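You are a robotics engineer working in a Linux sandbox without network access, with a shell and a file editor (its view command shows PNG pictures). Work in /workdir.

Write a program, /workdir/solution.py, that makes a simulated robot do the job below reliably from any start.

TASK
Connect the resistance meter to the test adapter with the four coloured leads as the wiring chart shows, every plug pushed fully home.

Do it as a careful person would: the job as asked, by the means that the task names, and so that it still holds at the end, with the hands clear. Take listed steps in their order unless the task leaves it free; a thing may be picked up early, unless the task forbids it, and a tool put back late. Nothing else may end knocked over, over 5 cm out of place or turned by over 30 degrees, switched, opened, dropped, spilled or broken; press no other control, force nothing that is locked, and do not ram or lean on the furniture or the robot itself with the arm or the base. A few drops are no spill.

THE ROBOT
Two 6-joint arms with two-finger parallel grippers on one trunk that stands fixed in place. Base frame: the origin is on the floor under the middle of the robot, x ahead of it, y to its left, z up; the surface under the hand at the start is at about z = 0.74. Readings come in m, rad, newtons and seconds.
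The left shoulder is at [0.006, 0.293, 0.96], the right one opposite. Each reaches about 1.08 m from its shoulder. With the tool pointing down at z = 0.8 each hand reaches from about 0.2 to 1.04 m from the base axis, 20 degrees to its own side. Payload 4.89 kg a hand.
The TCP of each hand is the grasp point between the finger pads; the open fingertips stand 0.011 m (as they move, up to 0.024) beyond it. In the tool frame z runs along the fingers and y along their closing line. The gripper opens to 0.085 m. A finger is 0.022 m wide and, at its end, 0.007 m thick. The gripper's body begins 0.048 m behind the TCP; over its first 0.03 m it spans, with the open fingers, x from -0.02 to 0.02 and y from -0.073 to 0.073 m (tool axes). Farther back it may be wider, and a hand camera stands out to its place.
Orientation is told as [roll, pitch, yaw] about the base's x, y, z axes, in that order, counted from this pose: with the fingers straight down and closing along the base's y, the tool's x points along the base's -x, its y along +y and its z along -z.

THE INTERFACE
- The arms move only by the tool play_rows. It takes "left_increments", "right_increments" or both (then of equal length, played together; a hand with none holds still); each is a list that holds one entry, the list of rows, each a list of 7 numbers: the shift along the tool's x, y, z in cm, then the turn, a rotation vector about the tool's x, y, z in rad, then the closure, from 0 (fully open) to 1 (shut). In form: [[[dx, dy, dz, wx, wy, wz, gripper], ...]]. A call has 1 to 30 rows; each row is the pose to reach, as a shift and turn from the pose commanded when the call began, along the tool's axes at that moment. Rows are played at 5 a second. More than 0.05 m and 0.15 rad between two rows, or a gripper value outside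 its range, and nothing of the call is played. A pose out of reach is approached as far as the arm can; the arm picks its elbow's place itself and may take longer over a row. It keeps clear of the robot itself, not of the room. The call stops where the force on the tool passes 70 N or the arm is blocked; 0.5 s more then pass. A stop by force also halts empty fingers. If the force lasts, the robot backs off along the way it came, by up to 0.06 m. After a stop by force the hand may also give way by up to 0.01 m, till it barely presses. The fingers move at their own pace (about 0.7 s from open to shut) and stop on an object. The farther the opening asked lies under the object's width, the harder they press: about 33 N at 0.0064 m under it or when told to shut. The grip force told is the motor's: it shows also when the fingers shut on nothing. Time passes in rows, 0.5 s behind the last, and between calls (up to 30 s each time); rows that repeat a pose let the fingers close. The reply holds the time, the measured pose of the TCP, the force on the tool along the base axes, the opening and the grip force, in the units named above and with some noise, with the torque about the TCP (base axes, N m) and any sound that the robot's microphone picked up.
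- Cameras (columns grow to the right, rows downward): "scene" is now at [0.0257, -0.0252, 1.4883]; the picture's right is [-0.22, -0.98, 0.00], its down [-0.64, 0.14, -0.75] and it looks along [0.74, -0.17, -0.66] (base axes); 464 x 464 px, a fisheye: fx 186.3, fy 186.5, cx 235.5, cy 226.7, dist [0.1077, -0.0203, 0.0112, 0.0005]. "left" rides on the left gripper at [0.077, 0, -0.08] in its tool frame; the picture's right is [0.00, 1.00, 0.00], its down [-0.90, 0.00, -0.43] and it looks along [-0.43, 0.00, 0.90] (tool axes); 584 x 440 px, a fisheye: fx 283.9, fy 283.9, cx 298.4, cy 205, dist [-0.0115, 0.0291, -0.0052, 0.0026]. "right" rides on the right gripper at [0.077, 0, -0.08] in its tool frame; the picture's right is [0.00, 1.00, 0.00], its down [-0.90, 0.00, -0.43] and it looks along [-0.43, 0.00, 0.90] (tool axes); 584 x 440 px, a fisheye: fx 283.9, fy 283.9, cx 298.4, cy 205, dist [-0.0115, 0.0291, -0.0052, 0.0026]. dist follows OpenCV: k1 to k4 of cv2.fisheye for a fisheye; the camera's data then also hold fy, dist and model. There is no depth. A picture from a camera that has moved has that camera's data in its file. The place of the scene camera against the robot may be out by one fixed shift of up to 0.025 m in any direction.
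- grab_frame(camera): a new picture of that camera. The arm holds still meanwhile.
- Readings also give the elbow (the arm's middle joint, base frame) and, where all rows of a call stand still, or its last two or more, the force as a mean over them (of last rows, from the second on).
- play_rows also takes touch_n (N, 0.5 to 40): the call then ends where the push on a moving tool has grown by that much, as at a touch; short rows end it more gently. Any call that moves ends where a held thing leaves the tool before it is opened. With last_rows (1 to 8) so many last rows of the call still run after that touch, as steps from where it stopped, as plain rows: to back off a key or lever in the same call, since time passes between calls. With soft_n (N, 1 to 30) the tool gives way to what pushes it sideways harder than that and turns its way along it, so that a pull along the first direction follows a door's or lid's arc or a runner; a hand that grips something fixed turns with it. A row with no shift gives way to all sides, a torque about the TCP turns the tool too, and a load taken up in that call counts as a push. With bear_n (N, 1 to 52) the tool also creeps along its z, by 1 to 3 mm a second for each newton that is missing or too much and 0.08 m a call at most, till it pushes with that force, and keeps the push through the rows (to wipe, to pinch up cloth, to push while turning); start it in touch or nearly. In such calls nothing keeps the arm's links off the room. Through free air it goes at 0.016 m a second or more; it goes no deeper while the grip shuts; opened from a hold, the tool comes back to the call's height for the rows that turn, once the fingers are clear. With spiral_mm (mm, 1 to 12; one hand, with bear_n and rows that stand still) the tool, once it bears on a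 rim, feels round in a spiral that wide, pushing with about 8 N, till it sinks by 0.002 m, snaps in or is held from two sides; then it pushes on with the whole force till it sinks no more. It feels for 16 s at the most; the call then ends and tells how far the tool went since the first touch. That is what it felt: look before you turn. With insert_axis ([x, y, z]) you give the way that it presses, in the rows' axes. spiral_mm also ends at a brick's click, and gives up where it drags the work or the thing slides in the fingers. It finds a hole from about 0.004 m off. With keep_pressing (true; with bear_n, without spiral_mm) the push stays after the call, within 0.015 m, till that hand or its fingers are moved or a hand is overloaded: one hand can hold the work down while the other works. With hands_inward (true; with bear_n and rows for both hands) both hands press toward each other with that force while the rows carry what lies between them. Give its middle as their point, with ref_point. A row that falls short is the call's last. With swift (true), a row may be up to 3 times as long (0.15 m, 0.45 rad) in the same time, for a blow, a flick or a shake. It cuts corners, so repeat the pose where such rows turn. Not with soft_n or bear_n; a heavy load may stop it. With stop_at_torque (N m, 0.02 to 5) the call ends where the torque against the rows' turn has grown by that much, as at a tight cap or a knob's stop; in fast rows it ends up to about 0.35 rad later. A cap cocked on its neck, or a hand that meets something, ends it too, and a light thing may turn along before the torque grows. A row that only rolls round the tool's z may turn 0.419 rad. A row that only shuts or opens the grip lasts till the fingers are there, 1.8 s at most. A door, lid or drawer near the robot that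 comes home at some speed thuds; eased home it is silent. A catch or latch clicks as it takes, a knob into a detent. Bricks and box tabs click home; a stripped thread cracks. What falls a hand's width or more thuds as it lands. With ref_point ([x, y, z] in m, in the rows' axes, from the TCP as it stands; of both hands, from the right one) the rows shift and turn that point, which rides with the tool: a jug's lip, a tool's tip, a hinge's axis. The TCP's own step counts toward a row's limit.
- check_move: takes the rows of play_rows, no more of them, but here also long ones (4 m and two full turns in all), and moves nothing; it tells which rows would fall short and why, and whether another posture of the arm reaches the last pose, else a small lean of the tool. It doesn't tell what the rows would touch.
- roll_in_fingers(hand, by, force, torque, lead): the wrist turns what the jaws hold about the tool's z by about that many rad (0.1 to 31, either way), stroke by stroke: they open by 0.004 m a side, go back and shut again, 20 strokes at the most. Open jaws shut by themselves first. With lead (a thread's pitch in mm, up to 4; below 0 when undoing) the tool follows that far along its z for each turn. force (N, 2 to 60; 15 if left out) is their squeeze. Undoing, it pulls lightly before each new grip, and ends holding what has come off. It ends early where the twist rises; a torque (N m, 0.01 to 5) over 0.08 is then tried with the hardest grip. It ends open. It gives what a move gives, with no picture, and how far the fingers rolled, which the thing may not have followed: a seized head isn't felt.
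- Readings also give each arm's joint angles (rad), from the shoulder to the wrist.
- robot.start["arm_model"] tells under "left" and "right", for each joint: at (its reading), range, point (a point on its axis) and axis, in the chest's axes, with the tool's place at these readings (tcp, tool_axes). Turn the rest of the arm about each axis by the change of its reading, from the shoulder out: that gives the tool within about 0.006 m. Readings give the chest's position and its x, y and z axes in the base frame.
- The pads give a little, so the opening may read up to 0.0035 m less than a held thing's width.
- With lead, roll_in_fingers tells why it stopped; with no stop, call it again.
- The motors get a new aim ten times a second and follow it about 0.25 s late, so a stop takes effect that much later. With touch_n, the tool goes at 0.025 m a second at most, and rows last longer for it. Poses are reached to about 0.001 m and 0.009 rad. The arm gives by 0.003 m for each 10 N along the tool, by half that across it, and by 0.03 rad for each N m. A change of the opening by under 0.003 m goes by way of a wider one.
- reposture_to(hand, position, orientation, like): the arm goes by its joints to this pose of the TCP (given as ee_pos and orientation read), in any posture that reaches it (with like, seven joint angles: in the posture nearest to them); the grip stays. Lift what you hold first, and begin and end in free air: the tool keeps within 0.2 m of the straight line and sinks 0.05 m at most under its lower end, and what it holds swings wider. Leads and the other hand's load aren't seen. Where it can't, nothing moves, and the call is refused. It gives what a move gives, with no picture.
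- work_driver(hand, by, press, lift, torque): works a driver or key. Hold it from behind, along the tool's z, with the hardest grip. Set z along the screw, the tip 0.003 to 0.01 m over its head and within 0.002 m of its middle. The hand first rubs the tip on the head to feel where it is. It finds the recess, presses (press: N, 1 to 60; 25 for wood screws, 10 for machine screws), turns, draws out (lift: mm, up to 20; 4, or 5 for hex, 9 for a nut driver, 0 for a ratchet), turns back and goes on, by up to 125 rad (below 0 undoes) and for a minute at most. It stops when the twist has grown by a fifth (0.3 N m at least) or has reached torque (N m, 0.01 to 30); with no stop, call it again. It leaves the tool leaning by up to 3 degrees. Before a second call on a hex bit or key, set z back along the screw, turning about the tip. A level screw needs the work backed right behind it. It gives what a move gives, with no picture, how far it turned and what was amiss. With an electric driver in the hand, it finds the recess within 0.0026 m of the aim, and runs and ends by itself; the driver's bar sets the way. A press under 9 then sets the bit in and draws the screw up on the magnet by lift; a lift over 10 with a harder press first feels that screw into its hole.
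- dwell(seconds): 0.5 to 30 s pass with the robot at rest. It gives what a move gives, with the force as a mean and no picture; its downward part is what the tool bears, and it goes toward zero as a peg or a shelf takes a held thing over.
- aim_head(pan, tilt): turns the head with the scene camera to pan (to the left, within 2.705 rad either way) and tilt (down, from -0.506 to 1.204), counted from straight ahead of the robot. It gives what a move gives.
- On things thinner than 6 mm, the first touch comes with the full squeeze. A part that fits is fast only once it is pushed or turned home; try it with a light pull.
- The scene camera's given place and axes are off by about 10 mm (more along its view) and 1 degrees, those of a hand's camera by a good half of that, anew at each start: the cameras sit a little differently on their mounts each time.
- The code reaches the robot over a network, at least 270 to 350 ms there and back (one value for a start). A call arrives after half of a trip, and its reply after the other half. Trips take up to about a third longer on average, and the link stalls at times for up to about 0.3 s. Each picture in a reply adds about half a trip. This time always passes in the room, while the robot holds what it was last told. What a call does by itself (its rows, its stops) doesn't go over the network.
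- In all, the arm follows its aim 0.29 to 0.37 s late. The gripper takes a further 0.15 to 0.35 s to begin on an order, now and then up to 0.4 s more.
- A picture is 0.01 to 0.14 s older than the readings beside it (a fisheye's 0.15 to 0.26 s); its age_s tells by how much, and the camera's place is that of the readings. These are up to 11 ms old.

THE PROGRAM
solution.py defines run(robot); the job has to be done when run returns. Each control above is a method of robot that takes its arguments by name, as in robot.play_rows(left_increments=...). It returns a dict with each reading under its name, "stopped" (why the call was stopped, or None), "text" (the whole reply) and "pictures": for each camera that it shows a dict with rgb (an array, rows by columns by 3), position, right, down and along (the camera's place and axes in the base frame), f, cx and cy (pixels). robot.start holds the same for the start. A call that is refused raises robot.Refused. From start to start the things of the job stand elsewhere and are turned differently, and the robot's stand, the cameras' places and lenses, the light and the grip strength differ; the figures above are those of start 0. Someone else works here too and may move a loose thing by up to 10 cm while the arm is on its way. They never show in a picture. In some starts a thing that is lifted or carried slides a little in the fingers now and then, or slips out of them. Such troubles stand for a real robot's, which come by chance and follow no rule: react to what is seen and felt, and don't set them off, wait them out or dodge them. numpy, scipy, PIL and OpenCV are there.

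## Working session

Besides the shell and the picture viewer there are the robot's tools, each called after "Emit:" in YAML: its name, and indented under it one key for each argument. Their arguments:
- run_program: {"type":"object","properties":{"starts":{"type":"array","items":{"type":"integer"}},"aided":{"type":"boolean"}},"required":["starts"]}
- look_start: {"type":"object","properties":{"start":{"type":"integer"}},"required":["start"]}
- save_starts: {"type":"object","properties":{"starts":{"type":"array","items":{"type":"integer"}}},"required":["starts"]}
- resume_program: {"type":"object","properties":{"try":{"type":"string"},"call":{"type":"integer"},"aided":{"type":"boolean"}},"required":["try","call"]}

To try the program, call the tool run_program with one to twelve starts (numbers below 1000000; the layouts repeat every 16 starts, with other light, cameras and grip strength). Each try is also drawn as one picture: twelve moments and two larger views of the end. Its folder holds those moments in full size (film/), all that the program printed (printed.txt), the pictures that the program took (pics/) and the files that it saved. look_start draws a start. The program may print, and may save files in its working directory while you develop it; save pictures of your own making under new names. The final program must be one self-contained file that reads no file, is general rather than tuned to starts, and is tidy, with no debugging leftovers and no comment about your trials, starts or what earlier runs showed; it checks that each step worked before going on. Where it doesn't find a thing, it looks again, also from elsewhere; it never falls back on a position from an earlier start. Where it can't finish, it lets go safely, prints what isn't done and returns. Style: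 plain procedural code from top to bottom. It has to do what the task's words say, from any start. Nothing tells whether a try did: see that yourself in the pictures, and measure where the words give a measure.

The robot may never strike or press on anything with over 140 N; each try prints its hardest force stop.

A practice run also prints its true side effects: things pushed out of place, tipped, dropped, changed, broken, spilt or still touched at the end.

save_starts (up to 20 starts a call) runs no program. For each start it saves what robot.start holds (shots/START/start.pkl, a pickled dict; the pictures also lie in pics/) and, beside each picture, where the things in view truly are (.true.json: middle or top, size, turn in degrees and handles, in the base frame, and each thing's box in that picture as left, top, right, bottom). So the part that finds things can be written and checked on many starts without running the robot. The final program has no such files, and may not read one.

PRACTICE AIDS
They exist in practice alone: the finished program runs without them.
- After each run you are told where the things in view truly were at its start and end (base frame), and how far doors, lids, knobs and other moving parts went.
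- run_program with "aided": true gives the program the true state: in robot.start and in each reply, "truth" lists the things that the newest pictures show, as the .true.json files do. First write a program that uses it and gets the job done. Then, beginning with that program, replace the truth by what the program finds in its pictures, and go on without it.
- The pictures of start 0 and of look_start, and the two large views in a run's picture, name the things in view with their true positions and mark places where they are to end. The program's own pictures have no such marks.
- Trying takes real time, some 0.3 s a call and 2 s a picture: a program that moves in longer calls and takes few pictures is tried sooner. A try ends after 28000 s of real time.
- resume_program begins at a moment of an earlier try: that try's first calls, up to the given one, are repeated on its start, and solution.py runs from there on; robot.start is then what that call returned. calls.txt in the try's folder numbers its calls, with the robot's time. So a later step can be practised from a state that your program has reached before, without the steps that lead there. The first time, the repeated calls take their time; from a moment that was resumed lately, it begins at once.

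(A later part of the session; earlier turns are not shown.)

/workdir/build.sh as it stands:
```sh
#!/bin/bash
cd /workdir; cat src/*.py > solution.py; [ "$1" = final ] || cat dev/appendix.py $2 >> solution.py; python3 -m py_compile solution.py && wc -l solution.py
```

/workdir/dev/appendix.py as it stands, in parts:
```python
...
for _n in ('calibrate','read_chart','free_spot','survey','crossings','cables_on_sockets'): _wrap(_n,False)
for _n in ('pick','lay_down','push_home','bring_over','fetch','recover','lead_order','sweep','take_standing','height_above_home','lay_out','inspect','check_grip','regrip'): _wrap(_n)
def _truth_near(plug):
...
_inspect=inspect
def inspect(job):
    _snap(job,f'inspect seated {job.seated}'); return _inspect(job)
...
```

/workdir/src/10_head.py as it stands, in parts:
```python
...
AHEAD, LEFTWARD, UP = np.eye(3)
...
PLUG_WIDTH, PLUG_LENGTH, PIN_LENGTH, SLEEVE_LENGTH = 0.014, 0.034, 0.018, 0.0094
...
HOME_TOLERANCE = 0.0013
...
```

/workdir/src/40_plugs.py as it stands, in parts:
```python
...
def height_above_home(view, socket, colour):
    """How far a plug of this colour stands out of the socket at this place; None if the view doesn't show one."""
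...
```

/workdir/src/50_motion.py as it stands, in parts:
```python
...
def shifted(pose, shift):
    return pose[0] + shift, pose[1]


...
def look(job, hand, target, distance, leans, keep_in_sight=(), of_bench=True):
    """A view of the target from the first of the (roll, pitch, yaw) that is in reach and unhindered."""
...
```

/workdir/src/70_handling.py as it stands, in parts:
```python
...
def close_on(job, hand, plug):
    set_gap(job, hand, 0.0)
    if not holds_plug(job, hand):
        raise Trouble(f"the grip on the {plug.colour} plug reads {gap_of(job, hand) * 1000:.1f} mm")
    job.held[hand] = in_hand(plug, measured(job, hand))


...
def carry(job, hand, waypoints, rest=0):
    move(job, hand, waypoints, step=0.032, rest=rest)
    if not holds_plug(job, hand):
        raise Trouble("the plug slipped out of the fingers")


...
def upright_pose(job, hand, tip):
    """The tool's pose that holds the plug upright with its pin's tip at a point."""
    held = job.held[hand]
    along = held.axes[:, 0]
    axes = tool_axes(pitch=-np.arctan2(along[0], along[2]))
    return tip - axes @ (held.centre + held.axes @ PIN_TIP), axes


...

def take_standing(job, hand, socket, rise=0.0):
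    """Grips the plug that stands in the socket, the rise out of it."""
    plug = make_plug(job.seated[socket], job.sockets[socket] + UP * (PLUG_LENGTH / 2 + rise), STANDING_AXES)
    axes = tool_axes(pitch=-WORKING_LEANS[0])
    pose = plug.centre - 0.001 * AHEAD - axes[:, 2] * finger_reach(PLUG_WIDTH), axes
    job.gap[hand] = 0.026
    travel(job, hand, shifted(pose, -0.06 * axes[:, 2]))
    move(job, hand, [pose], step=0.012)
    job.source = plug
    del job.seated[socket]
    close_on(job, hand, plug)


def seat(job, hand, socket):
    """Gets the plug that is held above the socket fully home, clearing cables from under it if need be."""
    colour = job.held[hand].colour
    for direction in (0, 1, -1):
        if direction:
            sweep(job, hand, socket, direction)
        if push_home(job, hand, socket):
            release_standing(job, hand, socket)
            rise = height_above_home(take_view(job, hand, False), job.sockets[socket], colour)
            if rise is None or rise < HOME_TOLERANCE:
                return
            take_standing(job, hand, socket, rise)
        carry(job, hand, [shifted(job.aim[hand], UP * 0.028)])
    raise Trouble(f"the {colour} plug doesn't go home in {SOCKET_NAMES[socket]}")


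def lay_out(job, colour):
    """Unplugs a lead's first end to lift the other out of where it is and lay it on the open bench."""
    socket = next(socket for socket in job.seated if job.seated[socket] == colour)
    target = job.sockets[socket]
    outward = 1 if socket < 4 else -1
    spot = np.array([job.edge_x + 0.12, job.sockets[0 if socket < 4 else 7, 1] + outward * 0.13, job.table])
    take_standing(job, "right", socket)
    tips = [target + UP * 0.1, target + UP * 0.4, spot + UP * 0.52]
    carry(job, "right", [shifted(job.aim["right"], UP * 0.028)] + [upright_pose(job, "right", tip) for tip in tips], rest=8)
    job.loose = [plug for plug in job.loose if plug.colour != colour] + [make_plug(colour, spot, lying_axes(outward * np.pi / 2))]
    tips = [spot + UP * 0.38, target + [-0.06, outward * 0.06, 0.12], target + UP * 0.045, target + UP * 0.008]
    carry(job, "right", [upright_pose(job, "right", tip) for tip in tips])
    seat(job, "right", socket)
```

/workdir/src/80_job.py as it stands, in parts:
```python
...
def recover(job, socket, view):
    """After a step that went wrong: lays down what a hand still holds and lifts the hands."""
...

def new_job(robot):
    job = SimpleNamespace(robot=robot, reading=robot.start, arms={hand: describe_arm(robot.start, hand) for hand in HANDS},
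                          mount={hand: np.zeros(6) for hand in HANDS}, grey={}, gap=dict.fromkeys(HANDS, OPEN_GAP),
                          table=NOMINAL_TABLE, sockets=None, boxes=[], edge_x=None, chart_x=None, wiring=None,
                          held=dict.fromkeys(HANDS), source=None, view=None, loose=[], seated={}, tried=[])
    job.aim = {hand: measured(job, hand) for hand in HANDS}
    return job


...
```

```bash
cd /workdir && python3 - <<'EOF'
s=open('src/80_job.py').read()
a=s.index("def inspect(job):"); b=s.index("def new_job(robot):")
s=s[:a]+'''def seen_home(job, four):
    """Those of a box's four sockets whose plugs are seen to be home, and how far the others stand out."""
    middle = job.sockets[four].mean(axis=0) + UP * PLUG_LENGTH
    rises = {}
    for pitch, yaw in ((-0.95, 0), (-0.85, 0.35), (-0.85, -0.35)):
        unseen = [socket for socket in four if socket in job.seated and rises.get(socket) is None]
        view = look(job, "right", middle, 0.2, [(0, pitch, yaw), (0, pitch + 0.2, yaw)], of_bench=False) if unseen else None
        for socket in unseen:
            rises[socket] = None if view is None else height_above_home(view, job.sockets[socket], job.seated[socket])
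    return rises


def inspect(job):
    """Looks at every plug in its socket, and plugs those in anew that aren't seen to be home."""
    for four in (range(4), range(4, 8)):
        for socket, rise in seen_home(job, four).items():
            if rise is None or rise > HOME_TOLERANCE:
                try:
                    unplug(job, "right", socket, rise or 0.0)
                    seat(job, "right", socket)
                except Trouble as trouble:
                    print(trouble)
                    recover(job, socket, job.view)


'''+s[b:]
s=s.replace('''def seen_home(job, four):
    """Those of a box's four sockets whose plugs are seen to be home, and how far the others stand out."""''','''def heights_in(job, four):
    """{socket: how far its plug stands out, None if it isn't seen} for a box's four sockets."""''').replace("seen_home(","heights_in(")
open('src/80_job.py','w').write(s)
s=open('src/70_handling.py').read()
s=s.replace('''def take_standing(job, hand, socket, rise=0.0):
    """Grips the plug that stands in the socket, the rise out of it."""''','''def unplug(job, hand, socket, rise=0.0):
    """Grips the plug that stands in the socket, the rise out of it, and pulls it out."""''')
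s=s.replace('''    del job.seated[socket]
    close_on(job, hand, plug)
''','''    del job.seated[socket]
    close_on(job, hand, plug)
    carry(job, hand, [shifted(job.aim[hand], UP * 0.028)])
''')
s=s.replace('''            take_standing(job, hand, socket, rise)
        carry(job, hand, [shifted(job.aim[hand], UP * 0.028)])
''','''            unplug(job, hand, socket, rise)
        else:
            carry(job, hand, [upright_pose(job, hand, job.sockets[socket] + UP * 0.012)])
''')
s=s.replace('''    take_standing(job, "right", socket)
''','''    unplug(job, "right", socket)
''').replace('''[shifted(job.aim["right"], UP * 0.028)] + [upright_pose(job, "right", tip) for tip in tips], rest=8)''','''[upright_pose(job, "right", tip) for tip in tips], rest=8)''')
open('src/70_handling.py','w').write(s)
s=open('dev/appendix.py').read().replace("'take_standing'","'unplug'")
open('dev/appendix.py','w').write(s)
EOF
./build.sh
```

```text
1449 solution.py
```

Emit:
run_program:
  starts: [2,0,1,9]
  aided: true

```text
start 2: the program ran to its end; ended at 1865 s after 800 calls; force stops 0; side effects: none; picture: runs/008_start2/film.png
truly, at the start (base frame, m): red lead middle [0.809, -0.524, 0.742]; red plug middle [0.66, -0.486, 0.747], turned -63.0 degrees; red plug middle [0.687, -0.537, 0.747], turned -63.0 degrees; yellow lead middle [0.807, 0.115, 0.743]; yellow plug middle [0.657, 0.135, 0.747], turned -86.0 degrees; yellow plug middle [0.661, 0.077, 0.747], turned -86.0 degrees; green lead middle [0.791, -0.667, 0.743]; green plug middle [0.642, -0.637, 0.747], turned -90.0 degrees; green plug middle [0.642, -0.695, 0.747], turned -90.0 degrees; black lead middle [0.848, -0.015, 0.743]; black plug middle [0.728, -0.046, 0.747], turned -91.0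 degrees; black plug middle [0.728, -0.104, 0.747], turned -91.0 degrees
truly, at the end (base frame, m): red lead middle [0.74, -0.404, 0.797]; red plug middle [0.651, -0.488, 0.75], turned 32.0 degrees; red plug middle [0.805, -0.417, 0.799], turned -90.0 degrees; yellow lead middle [0.874, -0.234, 0.818]; yellow plug middle [0.805, -0.143, 0.809], turned -90.0 degrees; yellow plug middle [0.805, -0.329, 0.799], turned 90.0 degrees; green lead middle [0.8, -0.35, 0.819]; green plug middle [0.805, -0.187, 0.809], turned 179.0 degrees; green plug middle [0.805, -0.461, 0.799], turned -90.0 degrees; black lead middle [0.817, -0.147, 0.803]; black plug middle [0.805, -0.231, 0.809], turned -90.0 degrees; black plug middle [0.679, -0.133, 0.75], turned -107.0 degrees
black plug is in FORCE LO
the grip on the black plug reads 20.2 mm
the grip on the black plug reads 19.6 mm
the grip on the black plug reads 20.0 mm
the grip on the black plug reads 19.5 mm
the grip on the black plug reads 19.8 mm
the grip on the black plug reads 19.8 mm
the grip on the black plug reads 19.3 mm
the grip on the black plug reads 19.5 mm
the grip on the black plug reads 19.3 mm
yellow plug is in SENSE HI
the left hand stopped on its way: it fell short
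the yellow plug doesn't go home in A
the yellow plug doesn't go home in A
yellow plug is in A
green plug is in D
green plug is in SENSE LO
red plug is in C
the red plug doesn't go home in FORCE HI
the grip on the red plug reads 19.0 mm
the grip on the red plug reads 19.1 mm
the grip on the red plug reads 19.7 mm
the grip on the red plug reads 19.0 mm
the grip on the red plug reads 19.5 mm
the grip on the red plug reads 19.5 mm
the grip on the red plug reads 19.7 mm
the grip on the red plug reads 19.6 mm
the grip on the red plug reads 19.6 mm
the grip on the red plug reads 19.8 mm
the grip on the black plug reads 19.6 mm
the grip on the black plug reads 19.4 mm
the grip on the black plug reads 19.6 mm
the grip on the black plug reads 19.6 mm
the grip on the black plug reads 19.5 mm
the grip on the black plug reads 19.6 mm
the grip on the black plug reads 19.7 mm
the grip on the black plug reads 19.6 mm
the grip on the black plug reads 19.6 mm
the grip on the black plug reads 19.5 mm
the grip on the black plug reads 19.4 mm
the grip on the black plug reads 19.7 mm
the grip on the red plug reads 19.6 mm
the grip on the red plug reads 19.6 mm
the grip on the red plug reads 19.5 mm
the grip on the red plug reads 19.5 mm
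the grip on the red plug reads 19.5 mm
the grip on the red plug reads 19.4 mm
the grip on the red plug reads 19.5 mm
the grip on the red plug reads 19.6 mm
the grip on the red plug reads 19.5 mm
the grip on the red plug reads 19.5 mm
the grip on the red plug reads 19.0 mm
the grip on the red plug reads 19.4 mm
not done: no plug is home in FORCE HI, B

start 0: the program ran to its end; ended at 192 s after 89 calls; force stops 0; side effects: ohm yellow lead b does not stay where it was left; picture: runs/008_start0/film.png
truly, at the start (base frame, m): red lead middle [0.876, -0.497, 0.742]; red plug middle [0.72, -0.504, 0.747], turned -60.0 degrees; red plug middle [0.749, -0.554, 0.747], turned -60.0 degrees; yellow lead middle [0.97, 0.261, 0.743]; yellow plug middle [0.819, 0.271, 0.747], turned -83.0 degrees; yellow plug middle [0.826, 0.213, 0.747], turned -83.0 degrees; green lead middle [0.927, -0.669, 0.743]; green plug middle [0.786, -0.615, 0.747], turned -100.0 degrees; green plug middle [0.776, -0.672, 0.747], turned -100.0 degrees; black lead middle [0.867, 0.025, 0.743]; black plug middle [0.771, 0.02, 0.747], turned -127.0 degrees; black plug middle [0.737, -0.027, 0.747], turned -127.0 degrees
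truly, at the end (base frame, m): red lead middle [0.876, -0.497, 0.742]; red plug middle [0.72, -0.504, 0.747], turned -60.0 degrees; red plug middle [0.749, -0.554, 0.747], turned -60.0 degrees; yellow lead middle [0.641, -0.096, 0.723]; yellow plug middle [0.805, -0.093, 0.809], turned -86.0 degrees; yellow plug middle [0.545, -0.08, 0.49], turned 151.0 degrees; green lead middle [0.927, -0.669, 0.743]; green plug middle [0.786, -0.615, 0.747], turned -100.0 degrees; black lead middle [0.846, 0.016, 0.743]; black plug middle [0.75, 0.011, 0.747], turned -126.0 degrees; black plug middle [0.73, -0.064, 0.747], turned -101.0 degrees
yellow plug is in SENSE HI
the right hand stopped on its way: it fell short
the right hand stopped on its way: it fell short
Traceback (most recent call last):
  File "solution.py", line 1441, in run
    try: _run(_Spy(robot))
         ~~~~^^^^^^^^^^^^^
  File "solution.py", line 1356, in run
    park(job, hand)
    ~~~~^^^^^^^^^^^
  File "solution.py", line 681, in park
    move(job, hand, route(job, hand, goal))
    ~~~~^^^^^^^^^^^^^^^^^^^^^^^^^^^^^^^^^^^
  File "solution.py", line 643, in move
    raise Trouble(f"the {hand} hand stopped on its way: {stopped}")
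<run_path>.Trouble: the right hand stopped on its way: stopped in row 22 (right hand): the held thing left the tool; the commanded pose is now the measured one
CRASH

start 1: the program ran to its end; ended at 1063 s after 492 calls; force stops 0; side effects: none; picture: runs/008_start1/film.png
truly, at the start (base frame, m): red lead middle [0.809, -0.549, 0.743]; red plug middle [0.693, -0.453, 0.747], turned -113.0 degrees; red plug middle [0.663, -0.505, 0.747], turned -119.0 degrees; yellow lead middle [0.82, 0.243, 0.743]; yellow plug middle [0.669, 0.244, 0.747], turned -79.0 degrees; yellow plug middle [0.68, 0.187, 0.747], turned -79.0 degrees; green lead middle [0.873, -0.535, 0.744]; green plug middle [0.727, -0.573, 0.747], turned -68.0 degrees; green plug middle [0.75, -0.625, 0.747], turned -66.0 degrees; black lead middle [0.81, 0.068, 0.742]; black plug middle [0.681, 0.039, 0.747], turned -90.0 degrees; black plug middle [0.682, -0.019, 0.747], turned -90.0 degrees
truly, at the end (base frame, m): red lead middle [0.806, -0.189, 0.819]; red plug middle [0.805, 0.001, 0.809], turned 176.0 degrees; red plug middle [0.805, -0.317, 0.799], turned -91.0 degrees; yellow lead middle [0.824, -0.175, 0.803]; yellow plug middle [0.805, -0.043, 0.809], turned -90.0 degrees; yellow plug middle [0.685, -0.293, 0.752], turned 111.0 degrees; green lead middle [0.797, -0.261, 0.812]; green plug middle [0.805, -0.087, 0.809], turned 178.0 degrees; green plug middle [0.805, -0.361, 0.799], turned -92.0 degrees; black lead middle [0.847, -0.193, 0.809]; black plug middle [0.805, -0.131, 0.809], turned -91.0 degrees; black plug middle [0.805, -0.273, 0.799], turned 1.0 degrees
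green plug is in D
green plug is in SENSE LO
red plug is in C
red plug is in FORCE HI
the right hand stopped on its way: it fell short
black plug is in FORCE LO
black plug is in B
yellow plug is in SENSE HI
the left hand stopped on its way: it fell short
the yellow plug doesn't go home in A
the grip on the yellow plug reads 18.9 mm
the grip on the yellow plug reads 19.5 mm
the grip on the yellow plug reads 19.5 mm
the grip on the yellow plug reads 19.5 mm
the grip on the yellow plug reads 19.5 mm
the grip on the yellow plug reads 19.6 mm
the grip on the yellow plug reads 19.7 mm
the grip on the yellow plug reads 19.6 mm
the grip on the yellow plug reads 19.8 mm
the grip on the yellow plug reads 19.5 mm
the grip on the yellow plug reads 19.6 mm
the grip on the yellow plug reads 20.2 mm
the grip on the yellow plug reads 19.5 mm
the grip on the yellow plug reads 19.5 mm
the grip on the yellow plug reads 20.1 mm
the grip on the yellow plug reads 19.6 mm
the grip on the yellow plug reads 19.4 mm
the grip on the yellow plug reads 20.1 mm
the grip on the yellow plug reads 19.9 mm
the grip on the yellow plug reads 19.5 mm
the grip on the yellow plug reads 19.6 mm
not done: no plug is home in A

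start 9: the program ran to its end; ended at 405 s after 170 calls; force stops 0; side effects: none; picture: runs/008_start9/film.png
truly, at the start (base frame, m): red lead middle [0.839, -0.493, 0.768]; red plug middle [0.706, -0.494, 0.747], turned -87.0 degrees; red plug middle [0.709, -0.552, 0.747], turned -87.0 degrees; yellow lead middle [0.983, 0.202, 0.743]; yellow plug middle [0.831, 0.209, 0.747], turned -82.0 degrees; yellow plug middle [0.84, 0.152, 0.747], turned -82.0 degrees; green lead middle [0.879, -0.673, 0.743]; green plug middle [0.733, -0.714, 0.747], turned -63.0 degrees; green plug middle [0.759, -0.766, 0.747], turned -63.0 degrees; black lead middle [0.968, 0.096, 0.743]; black plug middle [0.818, 0.073, 0.747], turned -70.0 degrees; black plug middle [0.837, 0.018, 0.747], turned -70.0 degrees
truly, at the end (base frame, m): red lead middle [0.839, -0.493, 0.768]; red plug middle [0.706, -0.494, 0.747], turned -87.0 degrees; red plug middle [0.709, -0.552, 0.747], turned -87.0 degrees; yellow lead middle [0.652, -0.119, 0.729]; yellow plug middle [0.805, -0.143, 0.81], turned -80.0 degrees; yellow plug middle [0.591, -0.108, 0.497], turned -164.0 degrees; green lead middle [0.879, -0.673, 0.743]; green plug middle [0.759, -0.766, 0.747], turned -63.0 degrees; black lead middle [0.859, -0.307, 0.812]; black plug middle [0.805, -0.231, 0.809], turned -90.0 degrees; black plug middle [0.805, -0.373, 0.801], turned -90.0 degrees
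black plug is in FORCE LO
the right hand stopped on its way: it fell short
black plug is in B
yellow plug is in SENSE HI
the left hand stopped on its way: it fell short
the right hand stopped on its way: it fell short
the right hand stopped on its way: it fell short
Traceback (most recent call last):
  File "solution.py", line 1441, in run
    try: _run(_Spy(robot))
         ~~~~^^^^^^^^^^^^^
  File "solution.py", line 1356, in run
    park(job, hand)
    ~~~~^^^^^^^^^^^
  File "solution.py", line 681, in park
    move(job, hand, route(job, hand, goal))
    ~~~~^^^^^^^^^^^^^^^^^^^^^^^^^^^^^^^^^^^
  File "solution.py", line 643, in move
    raise Trouble(f"the {hand} hand stopped on its way: {stopped}")
<run_path>.Trouble: the right hand stopped on its way: stopped in row 21 (right hand): the held thing left the tool; the commanded pose is now the measured one
CRASH
```

```bash
cd /workdir; grep -v "   play" runs/008_start0/log.txt | cut -c1-210 | head -70; grep "   play" runs/008_start0/log.txt | tail -22 | cut -c1-260
```

```text
[   5.5 v1 c3]    view r locate_sockets 
[   8.8 v2 c5]    view r locate_sockets 
[  12.3 v3 c7]    view r locate_sockets 
[  14.9 v4 c9]    view r locate_sockets 
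[  18.0 v5 c11]    view r locate_sockets 
[  21.4 v6 c13]    view r locate_sockets 
[  21.4 v6 c13] calibrate  -> ([ 5.5  0.   1.6 -2.5  5.6  2.8], arr, 0.1470) 
[  26.3 v7 c15]    view r read_wiring 
[  26.3 v7 c15] read_chart  -> ({'red': (0, 6), 'yellow': (1, 4), 'green': (2, 7), 'black': (3, 5)}, 1.0893) 
[  35.2 v8 c18]    view l calibrate_left 
[  38.2 v9 c20]    view l calibrate_left 
[  41.3 v10 c22]    view l calibrate_left 
[  41.3 v10 c22] calibrate  -> ([ 5.8  1.9 -5.2  6.7 -7.  -2.3], arr, 0.3356) 
[  45.0 v11 c24]    view l survey 
[  45.0 v11 c24] cables_on_sockets  -> () 
[  52.7 v12 c27]    view r survey 
[  52.7 v12 c27] cables_on_sockets  -> () 
[  56.6 v13 c29]    view r survey 
[  56.6 v13 c29] cables_on_sockets  -> () 
[  60.3 v14 c31]    view r survey 
[  60.3 v14 c31] crossings  -> () 
[  68.5 v15 c34]    view l survey 
[  68.5 v15 c34] crossings  -> ((yellow, black)) 
[  68.5 v15 c34] survey  -> {('yellow', 'black'): 1} cpu 4.8
[  68.5 v15 c34] lead_order ({('yellow', 'black'): 1}) -> (yellow, black, green, red) 
[  68.5 v15 c34] ===== advance yellow 1 seated {}
[  72.3 v16 c36]    view l find_plug 
[  76.4 v17 c38]    view l measure_plug 
[  76.4 v17 c38] measure left <yellow [821.7 270.7 747. ] a[-99. -12.   0.] m0.01> -> <yellow [822.1 270.6 748.8] a[-99. -12.   0.] m0.01> true-belief [ 1.4  1.  -1.8] tilt 90 vs 90 yaw -173.0 vs -173
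[  76.4 v17 c38] free_spot  -> ([774.9 270.6 766.5], rpy[ 0.  -0.2  5.4]) 
[  84.9 v17 c42] pick (left, <yellow [822.1 270.6 748.8] a[-99. -12.   0.] m0.01>, ([822.1 270.6 768.2], rpy[0.  0.  7.1]), 0.0300) -> None 
[  91.8 v17 c46] lay_down (left, ([774.9 270.6 766.5], rpy[ 0.  -0.2  5.4])) -> None 
[  91.8 v17 c46] fetch (<yellow [822.1 270.6 748.8] a[-99. -12.   0.] m0.01>, 1, .) -> True 
[  91.8 v17 c46] ===== advance yellow 1 seated {}
[  94.0 v18 c48]    view l find_plug 
[  97.9 v19 c50]    view l measure_plug 
[  97.9 v19 c50] measure left <yellow [775.2 269.1 747. ] a[-100.   -9.    0.] m0.01> -> <yellow [775.2 269.  749. ] a[-100.  -10.    3.] m0.01> true-belief [ 1.3  0.4 -2.1] tilt 90 vs 92 yaw -174.0 vs -175
[ 106.4 v19 c54] pick (left, <yellow [775.2 269.  749. ] a[-100.  -10.    3.] m0.01>, ([787.7 270.2 768.2], rpy[-0.  36.6  5.5]), 0.0300) -> None 
[ 114.7 v19 c56] bring_over (left, 1) -> None 
[ 123.9 v19 c59] push_home (left, 1) -> True 
[ 127.5 v20 c62]    view l seat 
[ 127.5 v20 c62] height_above_home ([805.1 -93.  795.4], yellow) -> 0.0004 
[ 127.5 v20 c62] ===== advance yellow 4 seated {1: 'yellow'}
[ 130.9 v21 c64]    view l find_plug 
[ 135.1 v22 c66]    view l measure_plug 
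[ 135.1 v22 c66] measure left <yellow [878.6 167.4 747. ] a[75. 66.  0.] m0.01> -> <yellow [878.9 168.1 747. ] a[76. 66.  0.] m0.03> true-belief [-1.3 -1.   0. ] tilt 90 vs 90 yaw 41.0 vs 41
[ 135.1 v22 c66] free_spot  -> ([805.  228.1 766.5], rpy[ 0.  0. 76.]) 
[ 143.5 v22 c70] pick (left, <yellow [878.9 168.1 747. ] a[76. 66.  0.] m0.03>, ([878.9 168.1 766.5], rpy[ 0.   0.  40.9]), 0.0300) -> None 
[ 151.6 v22 c74] lay_down (left, ([805.  228.1 766.5], rpy[ 0.  0. 76.])) -> None 
[ 151.6 v22 c74] fetch (<yellow [878.9 168.1 747. ] a[76. 66.  0.] m0.03>, 4, .) -> True 
[ 151.6 v22 c74] ===== advance yellow 4 seated {1: 'yellow'}
[ 154.7 v23 c76]    view l find_plug 
[ 160.0 v24 c78]    view l measure_plug 
[ 160.0 v24 c78] measure left <yellow [805.5 228.3 747. ] a[26. 96.  0.] m0.02> -> <yellow [805.2 229.  747. ] a[26. 97.  0.] m0.04> true-belief [-0.3 -1.4  0. ] tilt 90 vs 90 yaw 75.0 vs 75
[ 175.5 v24 c83] pick (right, <yellow [805.2 229.  747. ] a[26. 97.  0.] m0.04>, ([801.2 214.2 767.1], rpy[   0.    45.  -105.1]), 0.0300) -> None 
[ 178.1 v24 c84] bring_over TROUBLE the right hand stopped on its way: it fell short
[ 179.4 v24 c85] recover TROUBLE the right hand stopped on its way: it fell short
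[ 184.6 v24 c86] Traceback (most recent call last):
  File "solution.py", line 1441, in run
    try: _run(_Spy(robot))
         ~~~~^^^^^^^^^^^^^
  File "solution.py", line 1356, in run
    park(job, hand)
    ~~~~^^^^^^^^^^^
  File "solution.py", line 681, in park
    move(job, hand, route(job, hand, goal))
    ~~~~^^^^^^^^^^^^^^^^^^^^^^^^^^^^^^^^^^^
  File "solution.py", line 643, in move
    raise Trouble(f"the {hand} hand stopped on its way: {stopped}")
<run_path>.Trouble: the right hand stopped on its way: stopped in row 22 (right hand): the held thing left the tool; the commanded pose is now the measured one
[ 130.9 v20 c63]    play l 9 {} ([858.9 212.8 990.7], rpy[ 0.  -2.9 -0. ]) err [2.5 0.1 2. ] [-0.9  5.   3. ] F [0.7, -1.0, 1.7] gap 0.0255  
[ 135.1 v21 c65]    play l 9 {} ([874.3 244.  841.7], rpy[-31.5   5.7  41. ]) err [ 2.3 -0.3 -0.3] [-7.1  7.5 -3.1] F [-0.5, 1.1, 0.1] gap 0.0258  
[ 138.5 v22 c67]    play l 5 {} ([878.9 168.1 816.5], rpy[ 0.   0.  40.9]) err [-0.1 -0.6 -0.8] [-5.   3.   7.7] F [0.6, -0.6, 0.2] gap 0.03  
[ 139.8 v22 c68]    play l 2 {} ([878.9 168.1 784.5], rpy[ 0.   0.  40.9]) err [-1.  -1.2 -1. ] [-4.   2.   5.7] F [0.2, 0.4, 0.2] gap 0.0296  
[ 141.8 v22 c69]    play l 5 {'touch_n': 5.0} ([878.9 168.1 766.5], rpy[ 0.   0.  40.9]) err [ 0.6 -0.7 -0.6] [-4.   2.   5.7] F [-0.7, -0.3, 0.2] gap 0.0296  
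[ 143.5 v22 c70]    play l 2 {} ([878.9 168.1 766.5], rpy[ 0.   0.  40.9]) err [ 0.5 -0.7 -0.6] [-4.   2.   5.7] F [0.0, -0.7, -1.1] gap 0.0141  
[ 146.0 v22 c71]    play l 8 {} ([805.  228.1 780.5], rpy[ 0.  0. 76.]) err [ 0.5 -0.5 -0.8] [-12.   -4.    3.8] F [0.4, 0.7, 0.0] gap 0.0141  
[ 148.1 v22 c72]    play l 4 {'touch_n': 2.5} ([805.  228.1 765.5], rpy[ 0.  0. 76.]) err [0.8 0.6 0.4] [-12.   -4.    5.8] F [0.2, -0.1, -0.1] gap 0.0141 stopped in row 4 (left hand): the force on the tool changed by as much as was asked; the commanded pose n
[ 150.0 v22 c73]    play l 2 {} ([805.8 228.7 765.9], rpy[ 0.7 -0.2 75.7]) err [0.  0.1 0. ] [0. 0. 0.] F [0.4, 0.1, -0.1] gap 0.0299  
[ 151.6 v22 c74]    play l 3 {} ([805.8 228.7 815.9], rpy[ 0.7 -0.2 75.7]) err [-0.6  0.2 -0.2] [ 0.  0. -0.] F [0.5, 0.3, -0.5] gap 0.0299  
[ 154.7 v22 c75]    play l 11 {} ([871.3 228.9 988.1], rpy[0.  5.7 0. ]) err [-1.2  0.7 -0.3] [ 4.2 -2.  -2. ] F [0.0, 0.7, 0.1] gap 0.0299  
[ 160.0 v23 c77]    play l 13 {} ([759.4 289.6 841.7], rpy[-31.5   5.7  74.7]) err [-0.2  1.1  0.2] [ 3.2  0.  -1.8] F [0.2, 0.5, -0.5] gap 0.0299  
[ 164.1 v24 c79]    play l 12 {} ([ 559.9  461.8 1020. ], rpy[-0.  0.  0.]) err [-1.5 -0.9 -3.4] [ 7. -0.  0.] F [-0.4, 1.1, -0.3] gap 0.0299  
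[ 169.5 v24 c80]    play r 22 {} ([801.2 214.2 817.1], rpy[   0.    45.  -105.1]) err [-1.6  2.2  2.8] [-2.1 -0.4  2.1] F [-0.2, 0.1, 0.1] gap 0.0298  
[ 170.9 v24 c81]    play r 2 {} ([801.2 214.2 785.1], rpy[   0.    45.  -105.1]) err [-0.3 -0.5  3. ] [-5.7  1.6  0.7] F [0.1, -0.4, -0.9] gap 0.0298  
[ 172.8 v24 c82]    play r 5 {'touch_n': 5.0} ([801.2 214.2 767.1], rpy[   0.    45.  -105.1]) err [ 1.1 -0.6  3.6] [-5.7  1.6  0.7] F [0.0, 0.3, 0.4] gap 0.0298  
[ 175.5 v24 c83]    play r 2 {} ([801.2 214.2 767.1], rpy[   0.    45.  -105.1]) err [ 1.2 -0.6  3.6] [-5.7  1.6  0.7] F [-0.1, 0.1, -0.3] gap 0.014  
[ 178.1 v24 c84]    play r 30 {} ([731.2   7.6 946.4], rpy[ -0.  -44.9   0. ]) err [ 52.6 215.5 -94.7] [ 262.3  983.3 1445.4] F [0.1, 0.2, -0.3] gap 0.014  
[ 179.4 v24 c85]    play r 3 {} ([783.8 223.1 901.7], rpy[  0.5  23.8 -79.8]) err [ -1.4  -1.4 -26. ] [-1.  2.  0.] F [0.2, 0.3, -0.4] gap 0.014  
[ 184.6 v24 c86]    play r 22 {} ([ 559.9 -714.3 1020. ], rpy[ 0.  0. -0.]) err [ 18.  107.4 -12. ] [ -3.2  39.9 159. ] F [0.5, 1.9, 0.6] gap 0.0001 stopped in row 22 (right hand): the held thing left the tool; the commanded pose is now the measured one ['hear
[ 188.1 v24 c87]    play r 12 {} ([ 844.3 -229.9 1034.3], rpy[ 0.  -2.9 -0. ]) err [ 0.1  1.5 -0.4] [-4.1  6.  -3. ] F [0.1, 0.1, 0.5] gap 0.0001  
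[ 192.2 v25 c89]    play r 13 {} ([ 559.9 -714.3 1020. ], rpy[-0.  0.  0.]) err [ 1.2  1.3 -1.3] [-2. -5. -5.] F [-0.3, -0.4, 0.7] gap 0.0001  
```

View /workdir/runs/008_start0/film.png

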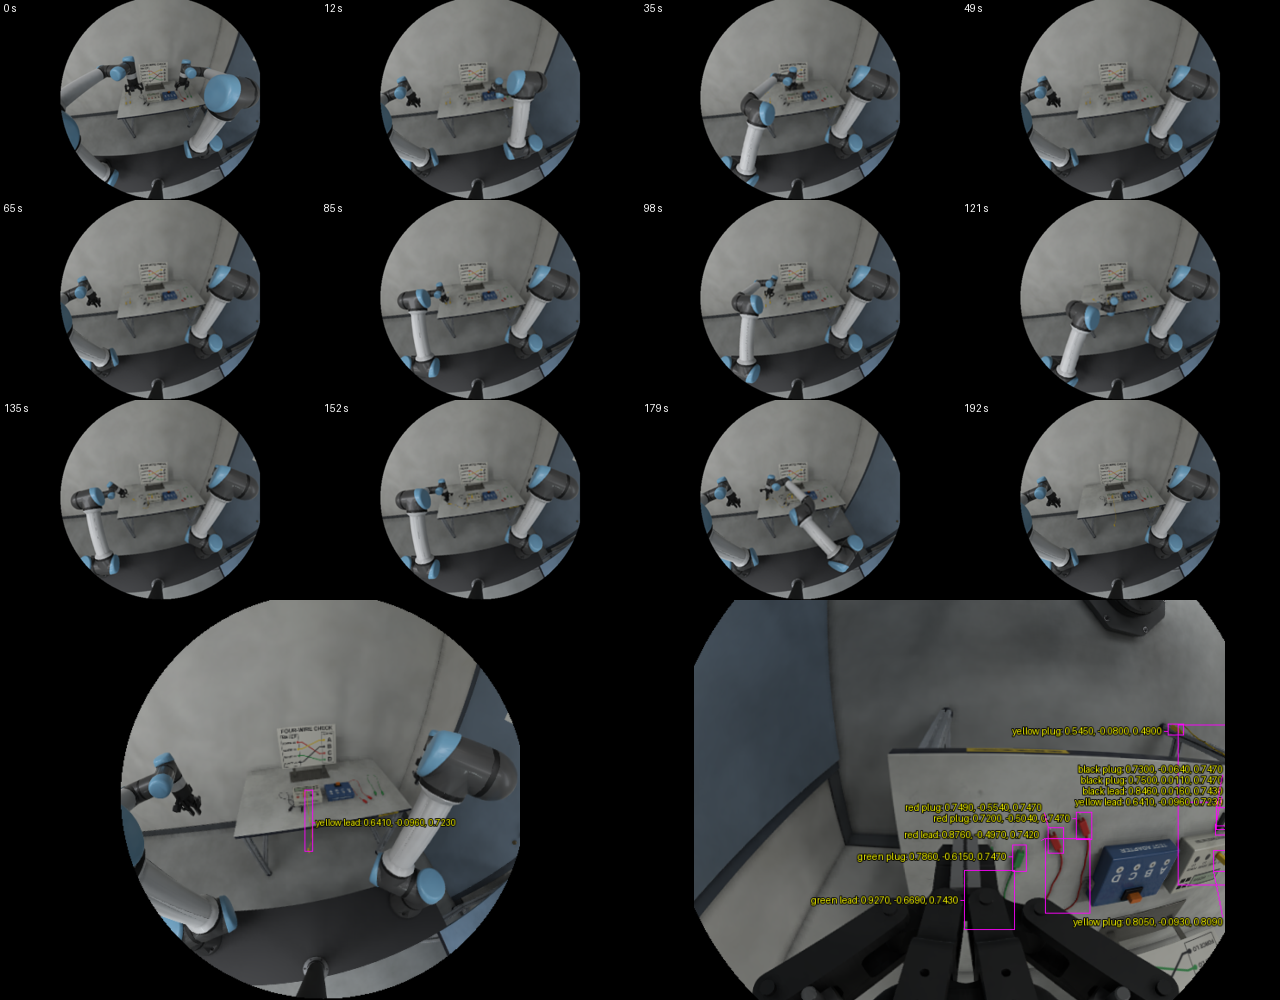

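```bash
cd /workdir && f() { grep -v "   play\|   view\|free_spot\|cables_on" $1 | cut -c1-200; }; f runs/008_start2/log.txt | awk 'NR>5' | sed 's/([0-9 .-]*\], rpy/(rpy/' | awk '{c=$0; if (index(c,"reads")) n++; if (n<2 || n>8) print}' | head -64
```

```text
[  73.5 v15 c34] survey  -> {('red', 'black'): 1, ('black', 'red'): 1} cpu 5.0
[  73.5 v15 c34] lead_order ({('red', 'black'): 1, ('black', 'red'): 1}) -> (black, yellow, green, red) 
[  73.5 v15 c34] ===== advance black 3 seated {}
[  88.0 v17 c39] measure right <black [732.2 -46.8 746.6] a[-100.    2.    0.] m0.04> -> <black [731.6 -46.7 746.6] a[-100.    1.    0.] m0.04> true-belief [0.9 0.6 0.4] tilt 90 vs 90 yaw -181.0 vs 17
[  97.5 v17 c43] pick (right, <black [731.6 -46.7 746.6] a[-100.    1.    0.] m0.04>, ([731.6 -46.7 766.1], rpy[ 0.   0.  -0.7]), 0.0300) -> None 
[ 105.3 v17 c47] lay_down (right, ([684.2 -46.7 766.1], rpy[ 0.   0.  -0.5])) -> None 
[ 105.3 v17 c47] fetch (<black [731.6 -46.7 746.6] a[-100.    1.    0.] m0.04>, 3, .) -> True 
[ 105.3 v17 c47] ===== advance black 3 seated {}
[ 111.5 v19 c51] measure right <black [684.2 -47.6 746.6] a[-100.    2.    0.] m0.04> -> <black [683.4 -47.6 746.6] a[-100.    1.    0.] m0.03> true-belief [1.1 0.6 0.4] tilt 90 vs 90 yaw -180.0 vs 17
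[ 120.4 v19 c55] pick (right, <black [683.4 -47.6 746.6] a[-100.    1.    0.] m0.03>, ([695.4 -47.8 767.9], rpy[-0.  35.  -0.7]), 0.0300) -> None 
[ 126.8 v19 c56] bring_over (right, 3) -> None 
[ 136.2 v19 c59] push_home (right, 3) -> True 
[ 140.2 v20 c62] height_above_home ([ 804.2 -231.5  795.2], black) -> 0.0002 
[ 140.2 v20 c62] ===== advance black 5 seated {3: 'black'}
[ 148.2 v22 c66] measure right <black [ 718.7 -129.9  746.6] a[-93.  37.   0.] m0.05> -> <black [ 718.5 -129.5  746.6] a[-92.  38.   0.] m0.07> true-belief [ 1.6 -0.2  0.4] tilt 90 vs 90 yaw -189.0 vs
[ 158.2 v22 c70] pick (right, <black [ 718.5 -129.5  746.6] a[-92.  38.   0.] m0.07>, ([ 718.5 -129.5  766.1], rpy[  0.    0.  -22.6]), 0.0300) -> None 
[ 166.3 v22 c74] lay_down (right, ([ 684.2 -129.5  766.1], rpy[0.  0.  1.5])) -> None 
[ 166.3 v22 c74] fetch (<black [ 718.5 -129.5  746.6] a[-92.  38.   0.] m0.07>, 5, .) -> True 
[ 166.3 v22 c74] ===== advance black 5 seated {3: 'black'}
[ 172.8 v24 c78] measure right <black [ 685.1 -124.6  746.6] a[-86.  51.   0.] m0.10> -> <black [ 685.1 -124.7  747.8] a[-86.  51.  -0.] m0.07> true-belief [0.8 0.4 2.3] tilt 90 vs 90 yaw -212.0 vs 15
[ 181.6 v24 c82] pick TROUBLE the grip on the black plug reads 20.2 mm
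[ 185.1 v24 c84] recover (5, .) -> None 
[ 185.1 v24 c84] ===== advance black 5 seated {3: 'black'}
[ 192.0 v26 c88] measure right <black [ 684.7 -125.6  746.6] a[-86.  52.   0.] m0.10> -> <black [ 684.6 -125.6  747.6] a[-86.  51.  -1.] m0.07> true-belief [1.3 0.3 2.4] tilt 90 vs 89 yaw -212.0 vs 14
[ 330.7 v40 c162] pick TROUBLE the grip on the black plug reads 19.3 mm
[ 334.2 v40 c164] recover (5, .) -> None 
[ 334.2 v40 c164] ===== advance yellow 1 seated {3: 'black'}
[ 346.5 v42 c169] measure left <yellow [660.6 134.2 746.6] a[-100.   -6.    0.] m0.01> -> <yellow [660.6 134.4 746.6] a[-100.   -5.    0.] m0.01> true-belief [0.9 0.9 0.4] tilt 90 vs 90 yaw -176.0 vs 
[ 356.2 v42 c173] pick (left, <yellow [660.6 134.4 746.6] a[-100.   -5.    0.] m0.01>, ([675.9 135.2 766.7], rpy[ 0.  45.   3.1]), 0.0300) -> None 
[ 363.2 v42 c174] bring_over (left, 1) -> None 
[ 370.1 v42 c176] push_home (left, 1) -> True 
[ 374.0 v43 c179] height_above_home ([ 804.4 -143.6  795.2], yellow) -> 0.0000 
[ 374.0 v43 c179] ===== advance yellow 4 seated {3: 'black', 1: 'yellow'}
[ 382.0 v45 c183] measure left <yellow [646.4  52.7 746.6] a[-76.  65.   0.] m0.01> -> <yellow [646.2  53.  746.6] a[-76.  66.   0.] m0.01> true-belief [ 1.2 -0.9  0.4] tilt 90 vs 90 yaw -211.0 vs 139
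[ 386.4 v45 c184] pick TROUBLE the left hand stopped on its way: it fell short
[ 386.4 v45 c184] recover (4, .) -> None 
[ 386.4 v45 c184] ===== advance yellow 4 seated {3: 'black', 1: 'yellow'}
[ 393.8 v47 c188] measure left <yellow [646.6  52.7 746.6] a[-76.  65.   0.] m0.01> -> <yellow [646.4  53.  748.9] a[-75.  66.   3.] m0.01> true-belief [ 1. -1. -2.] tilt 90 vs 92 yaw -211.0 vs 139
[ 409.9 v47 c193] pick (right, <yellow [646.4  53.  748.9] a[-75.  66.   3.] m0.01>, ([658.3  42.6 766.4], rpy[  0.   46.7 -41.2]), 0.0300) -> None 
[ 422.8 v47 c195] bring_over (right, 4) -> None 
[ 436.3 v47 c198] push_home (right, 4) -> True 
[ 440.4 v48 c201] height_above_home ([ 804.1 -329.2  785.2], yellow) -> 0.0017 
[ 447.8 v48 c205] unplug (right, 4, 0.0017) -> None 
[ 457.1 v48 c209] sweep (right, 4, 1) -> None 
[ 463.0 v48 c211] push_home (right, 4) -> True 
[ 466.9 v49 c214] height_above_home ([ 804.1 -329.2  785.2], yellow) -> 0.0018 
[ 474.3 v49 c218] unplug (right, 4, 0.0018) -> None 
[ 483.8 v49 c222] sweep (right, 4, -1) -> None 
[ 489.7 v49 c224] push_home (right, 4) -> True 
[ 493.6 v50 c227] height_above_home ([ 804.1 -329.2  785.2], yellow) -> 0.0020 
[ 501.2 v50 c231] unplug (right, 4, 0.0020) -> None 
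[ 515.8 v50 c236] lay_down (right, ([ 700.7 -346.5  764.3], rpy[ 0.  45.   9.5])) -> None 
[ 517.5 v50 c237] recover (4, .) -> None cpu 3.1
[ 517.5 v50 c237] ===== advance yellow 4 seated {3: 'black', 1: 'yellow'}
[ 524.5 v52 c241] measure right <yellow [ 680.5 -355.   746.6] a[-99. -12.   0.] m0.02> -> <yellow [ 680.3 -355.2  749.2] a[-99. -13.   2.] m0.01> true-belief [ 2.2  0.8 -2.3] tilt 90 vs 91 yaw 7.0 vs
[ 533.7 v52 c245] pick (right, <yellow [ 680.3 -355.2  749.2] a[-99. -13.   2.] m0.01>, ([ 695.8 -353.2  766.5], rpy[ 0.  46.1  7.3]), 0.0300) -> None 
[ 544.4 v52 c247] bring_over (right, 4) -> None 
[ 555.2 v52 c250] push_home (right, 4) -> True 
[ 559.0 v53 c253] height_above_home ([ 804.1 -329.2  785.2], yellow) -> 0.0014 
[ 566.3 v53 c257] unplug (right, 4, 0.0014) -> None 
[ 576.0 v53 c261] sweep (right, 4, 1) -> None 
[ 590.5 v53 c264] push_home (right, 4) -> True 
[ 594.3 v54 c267] height_above_home ([ 804.1 -329.2  785.2], yellow) -> 0.0017 
[ 601.7 v54 c271] unplug (right, 4, 0.0017) -> None 
```

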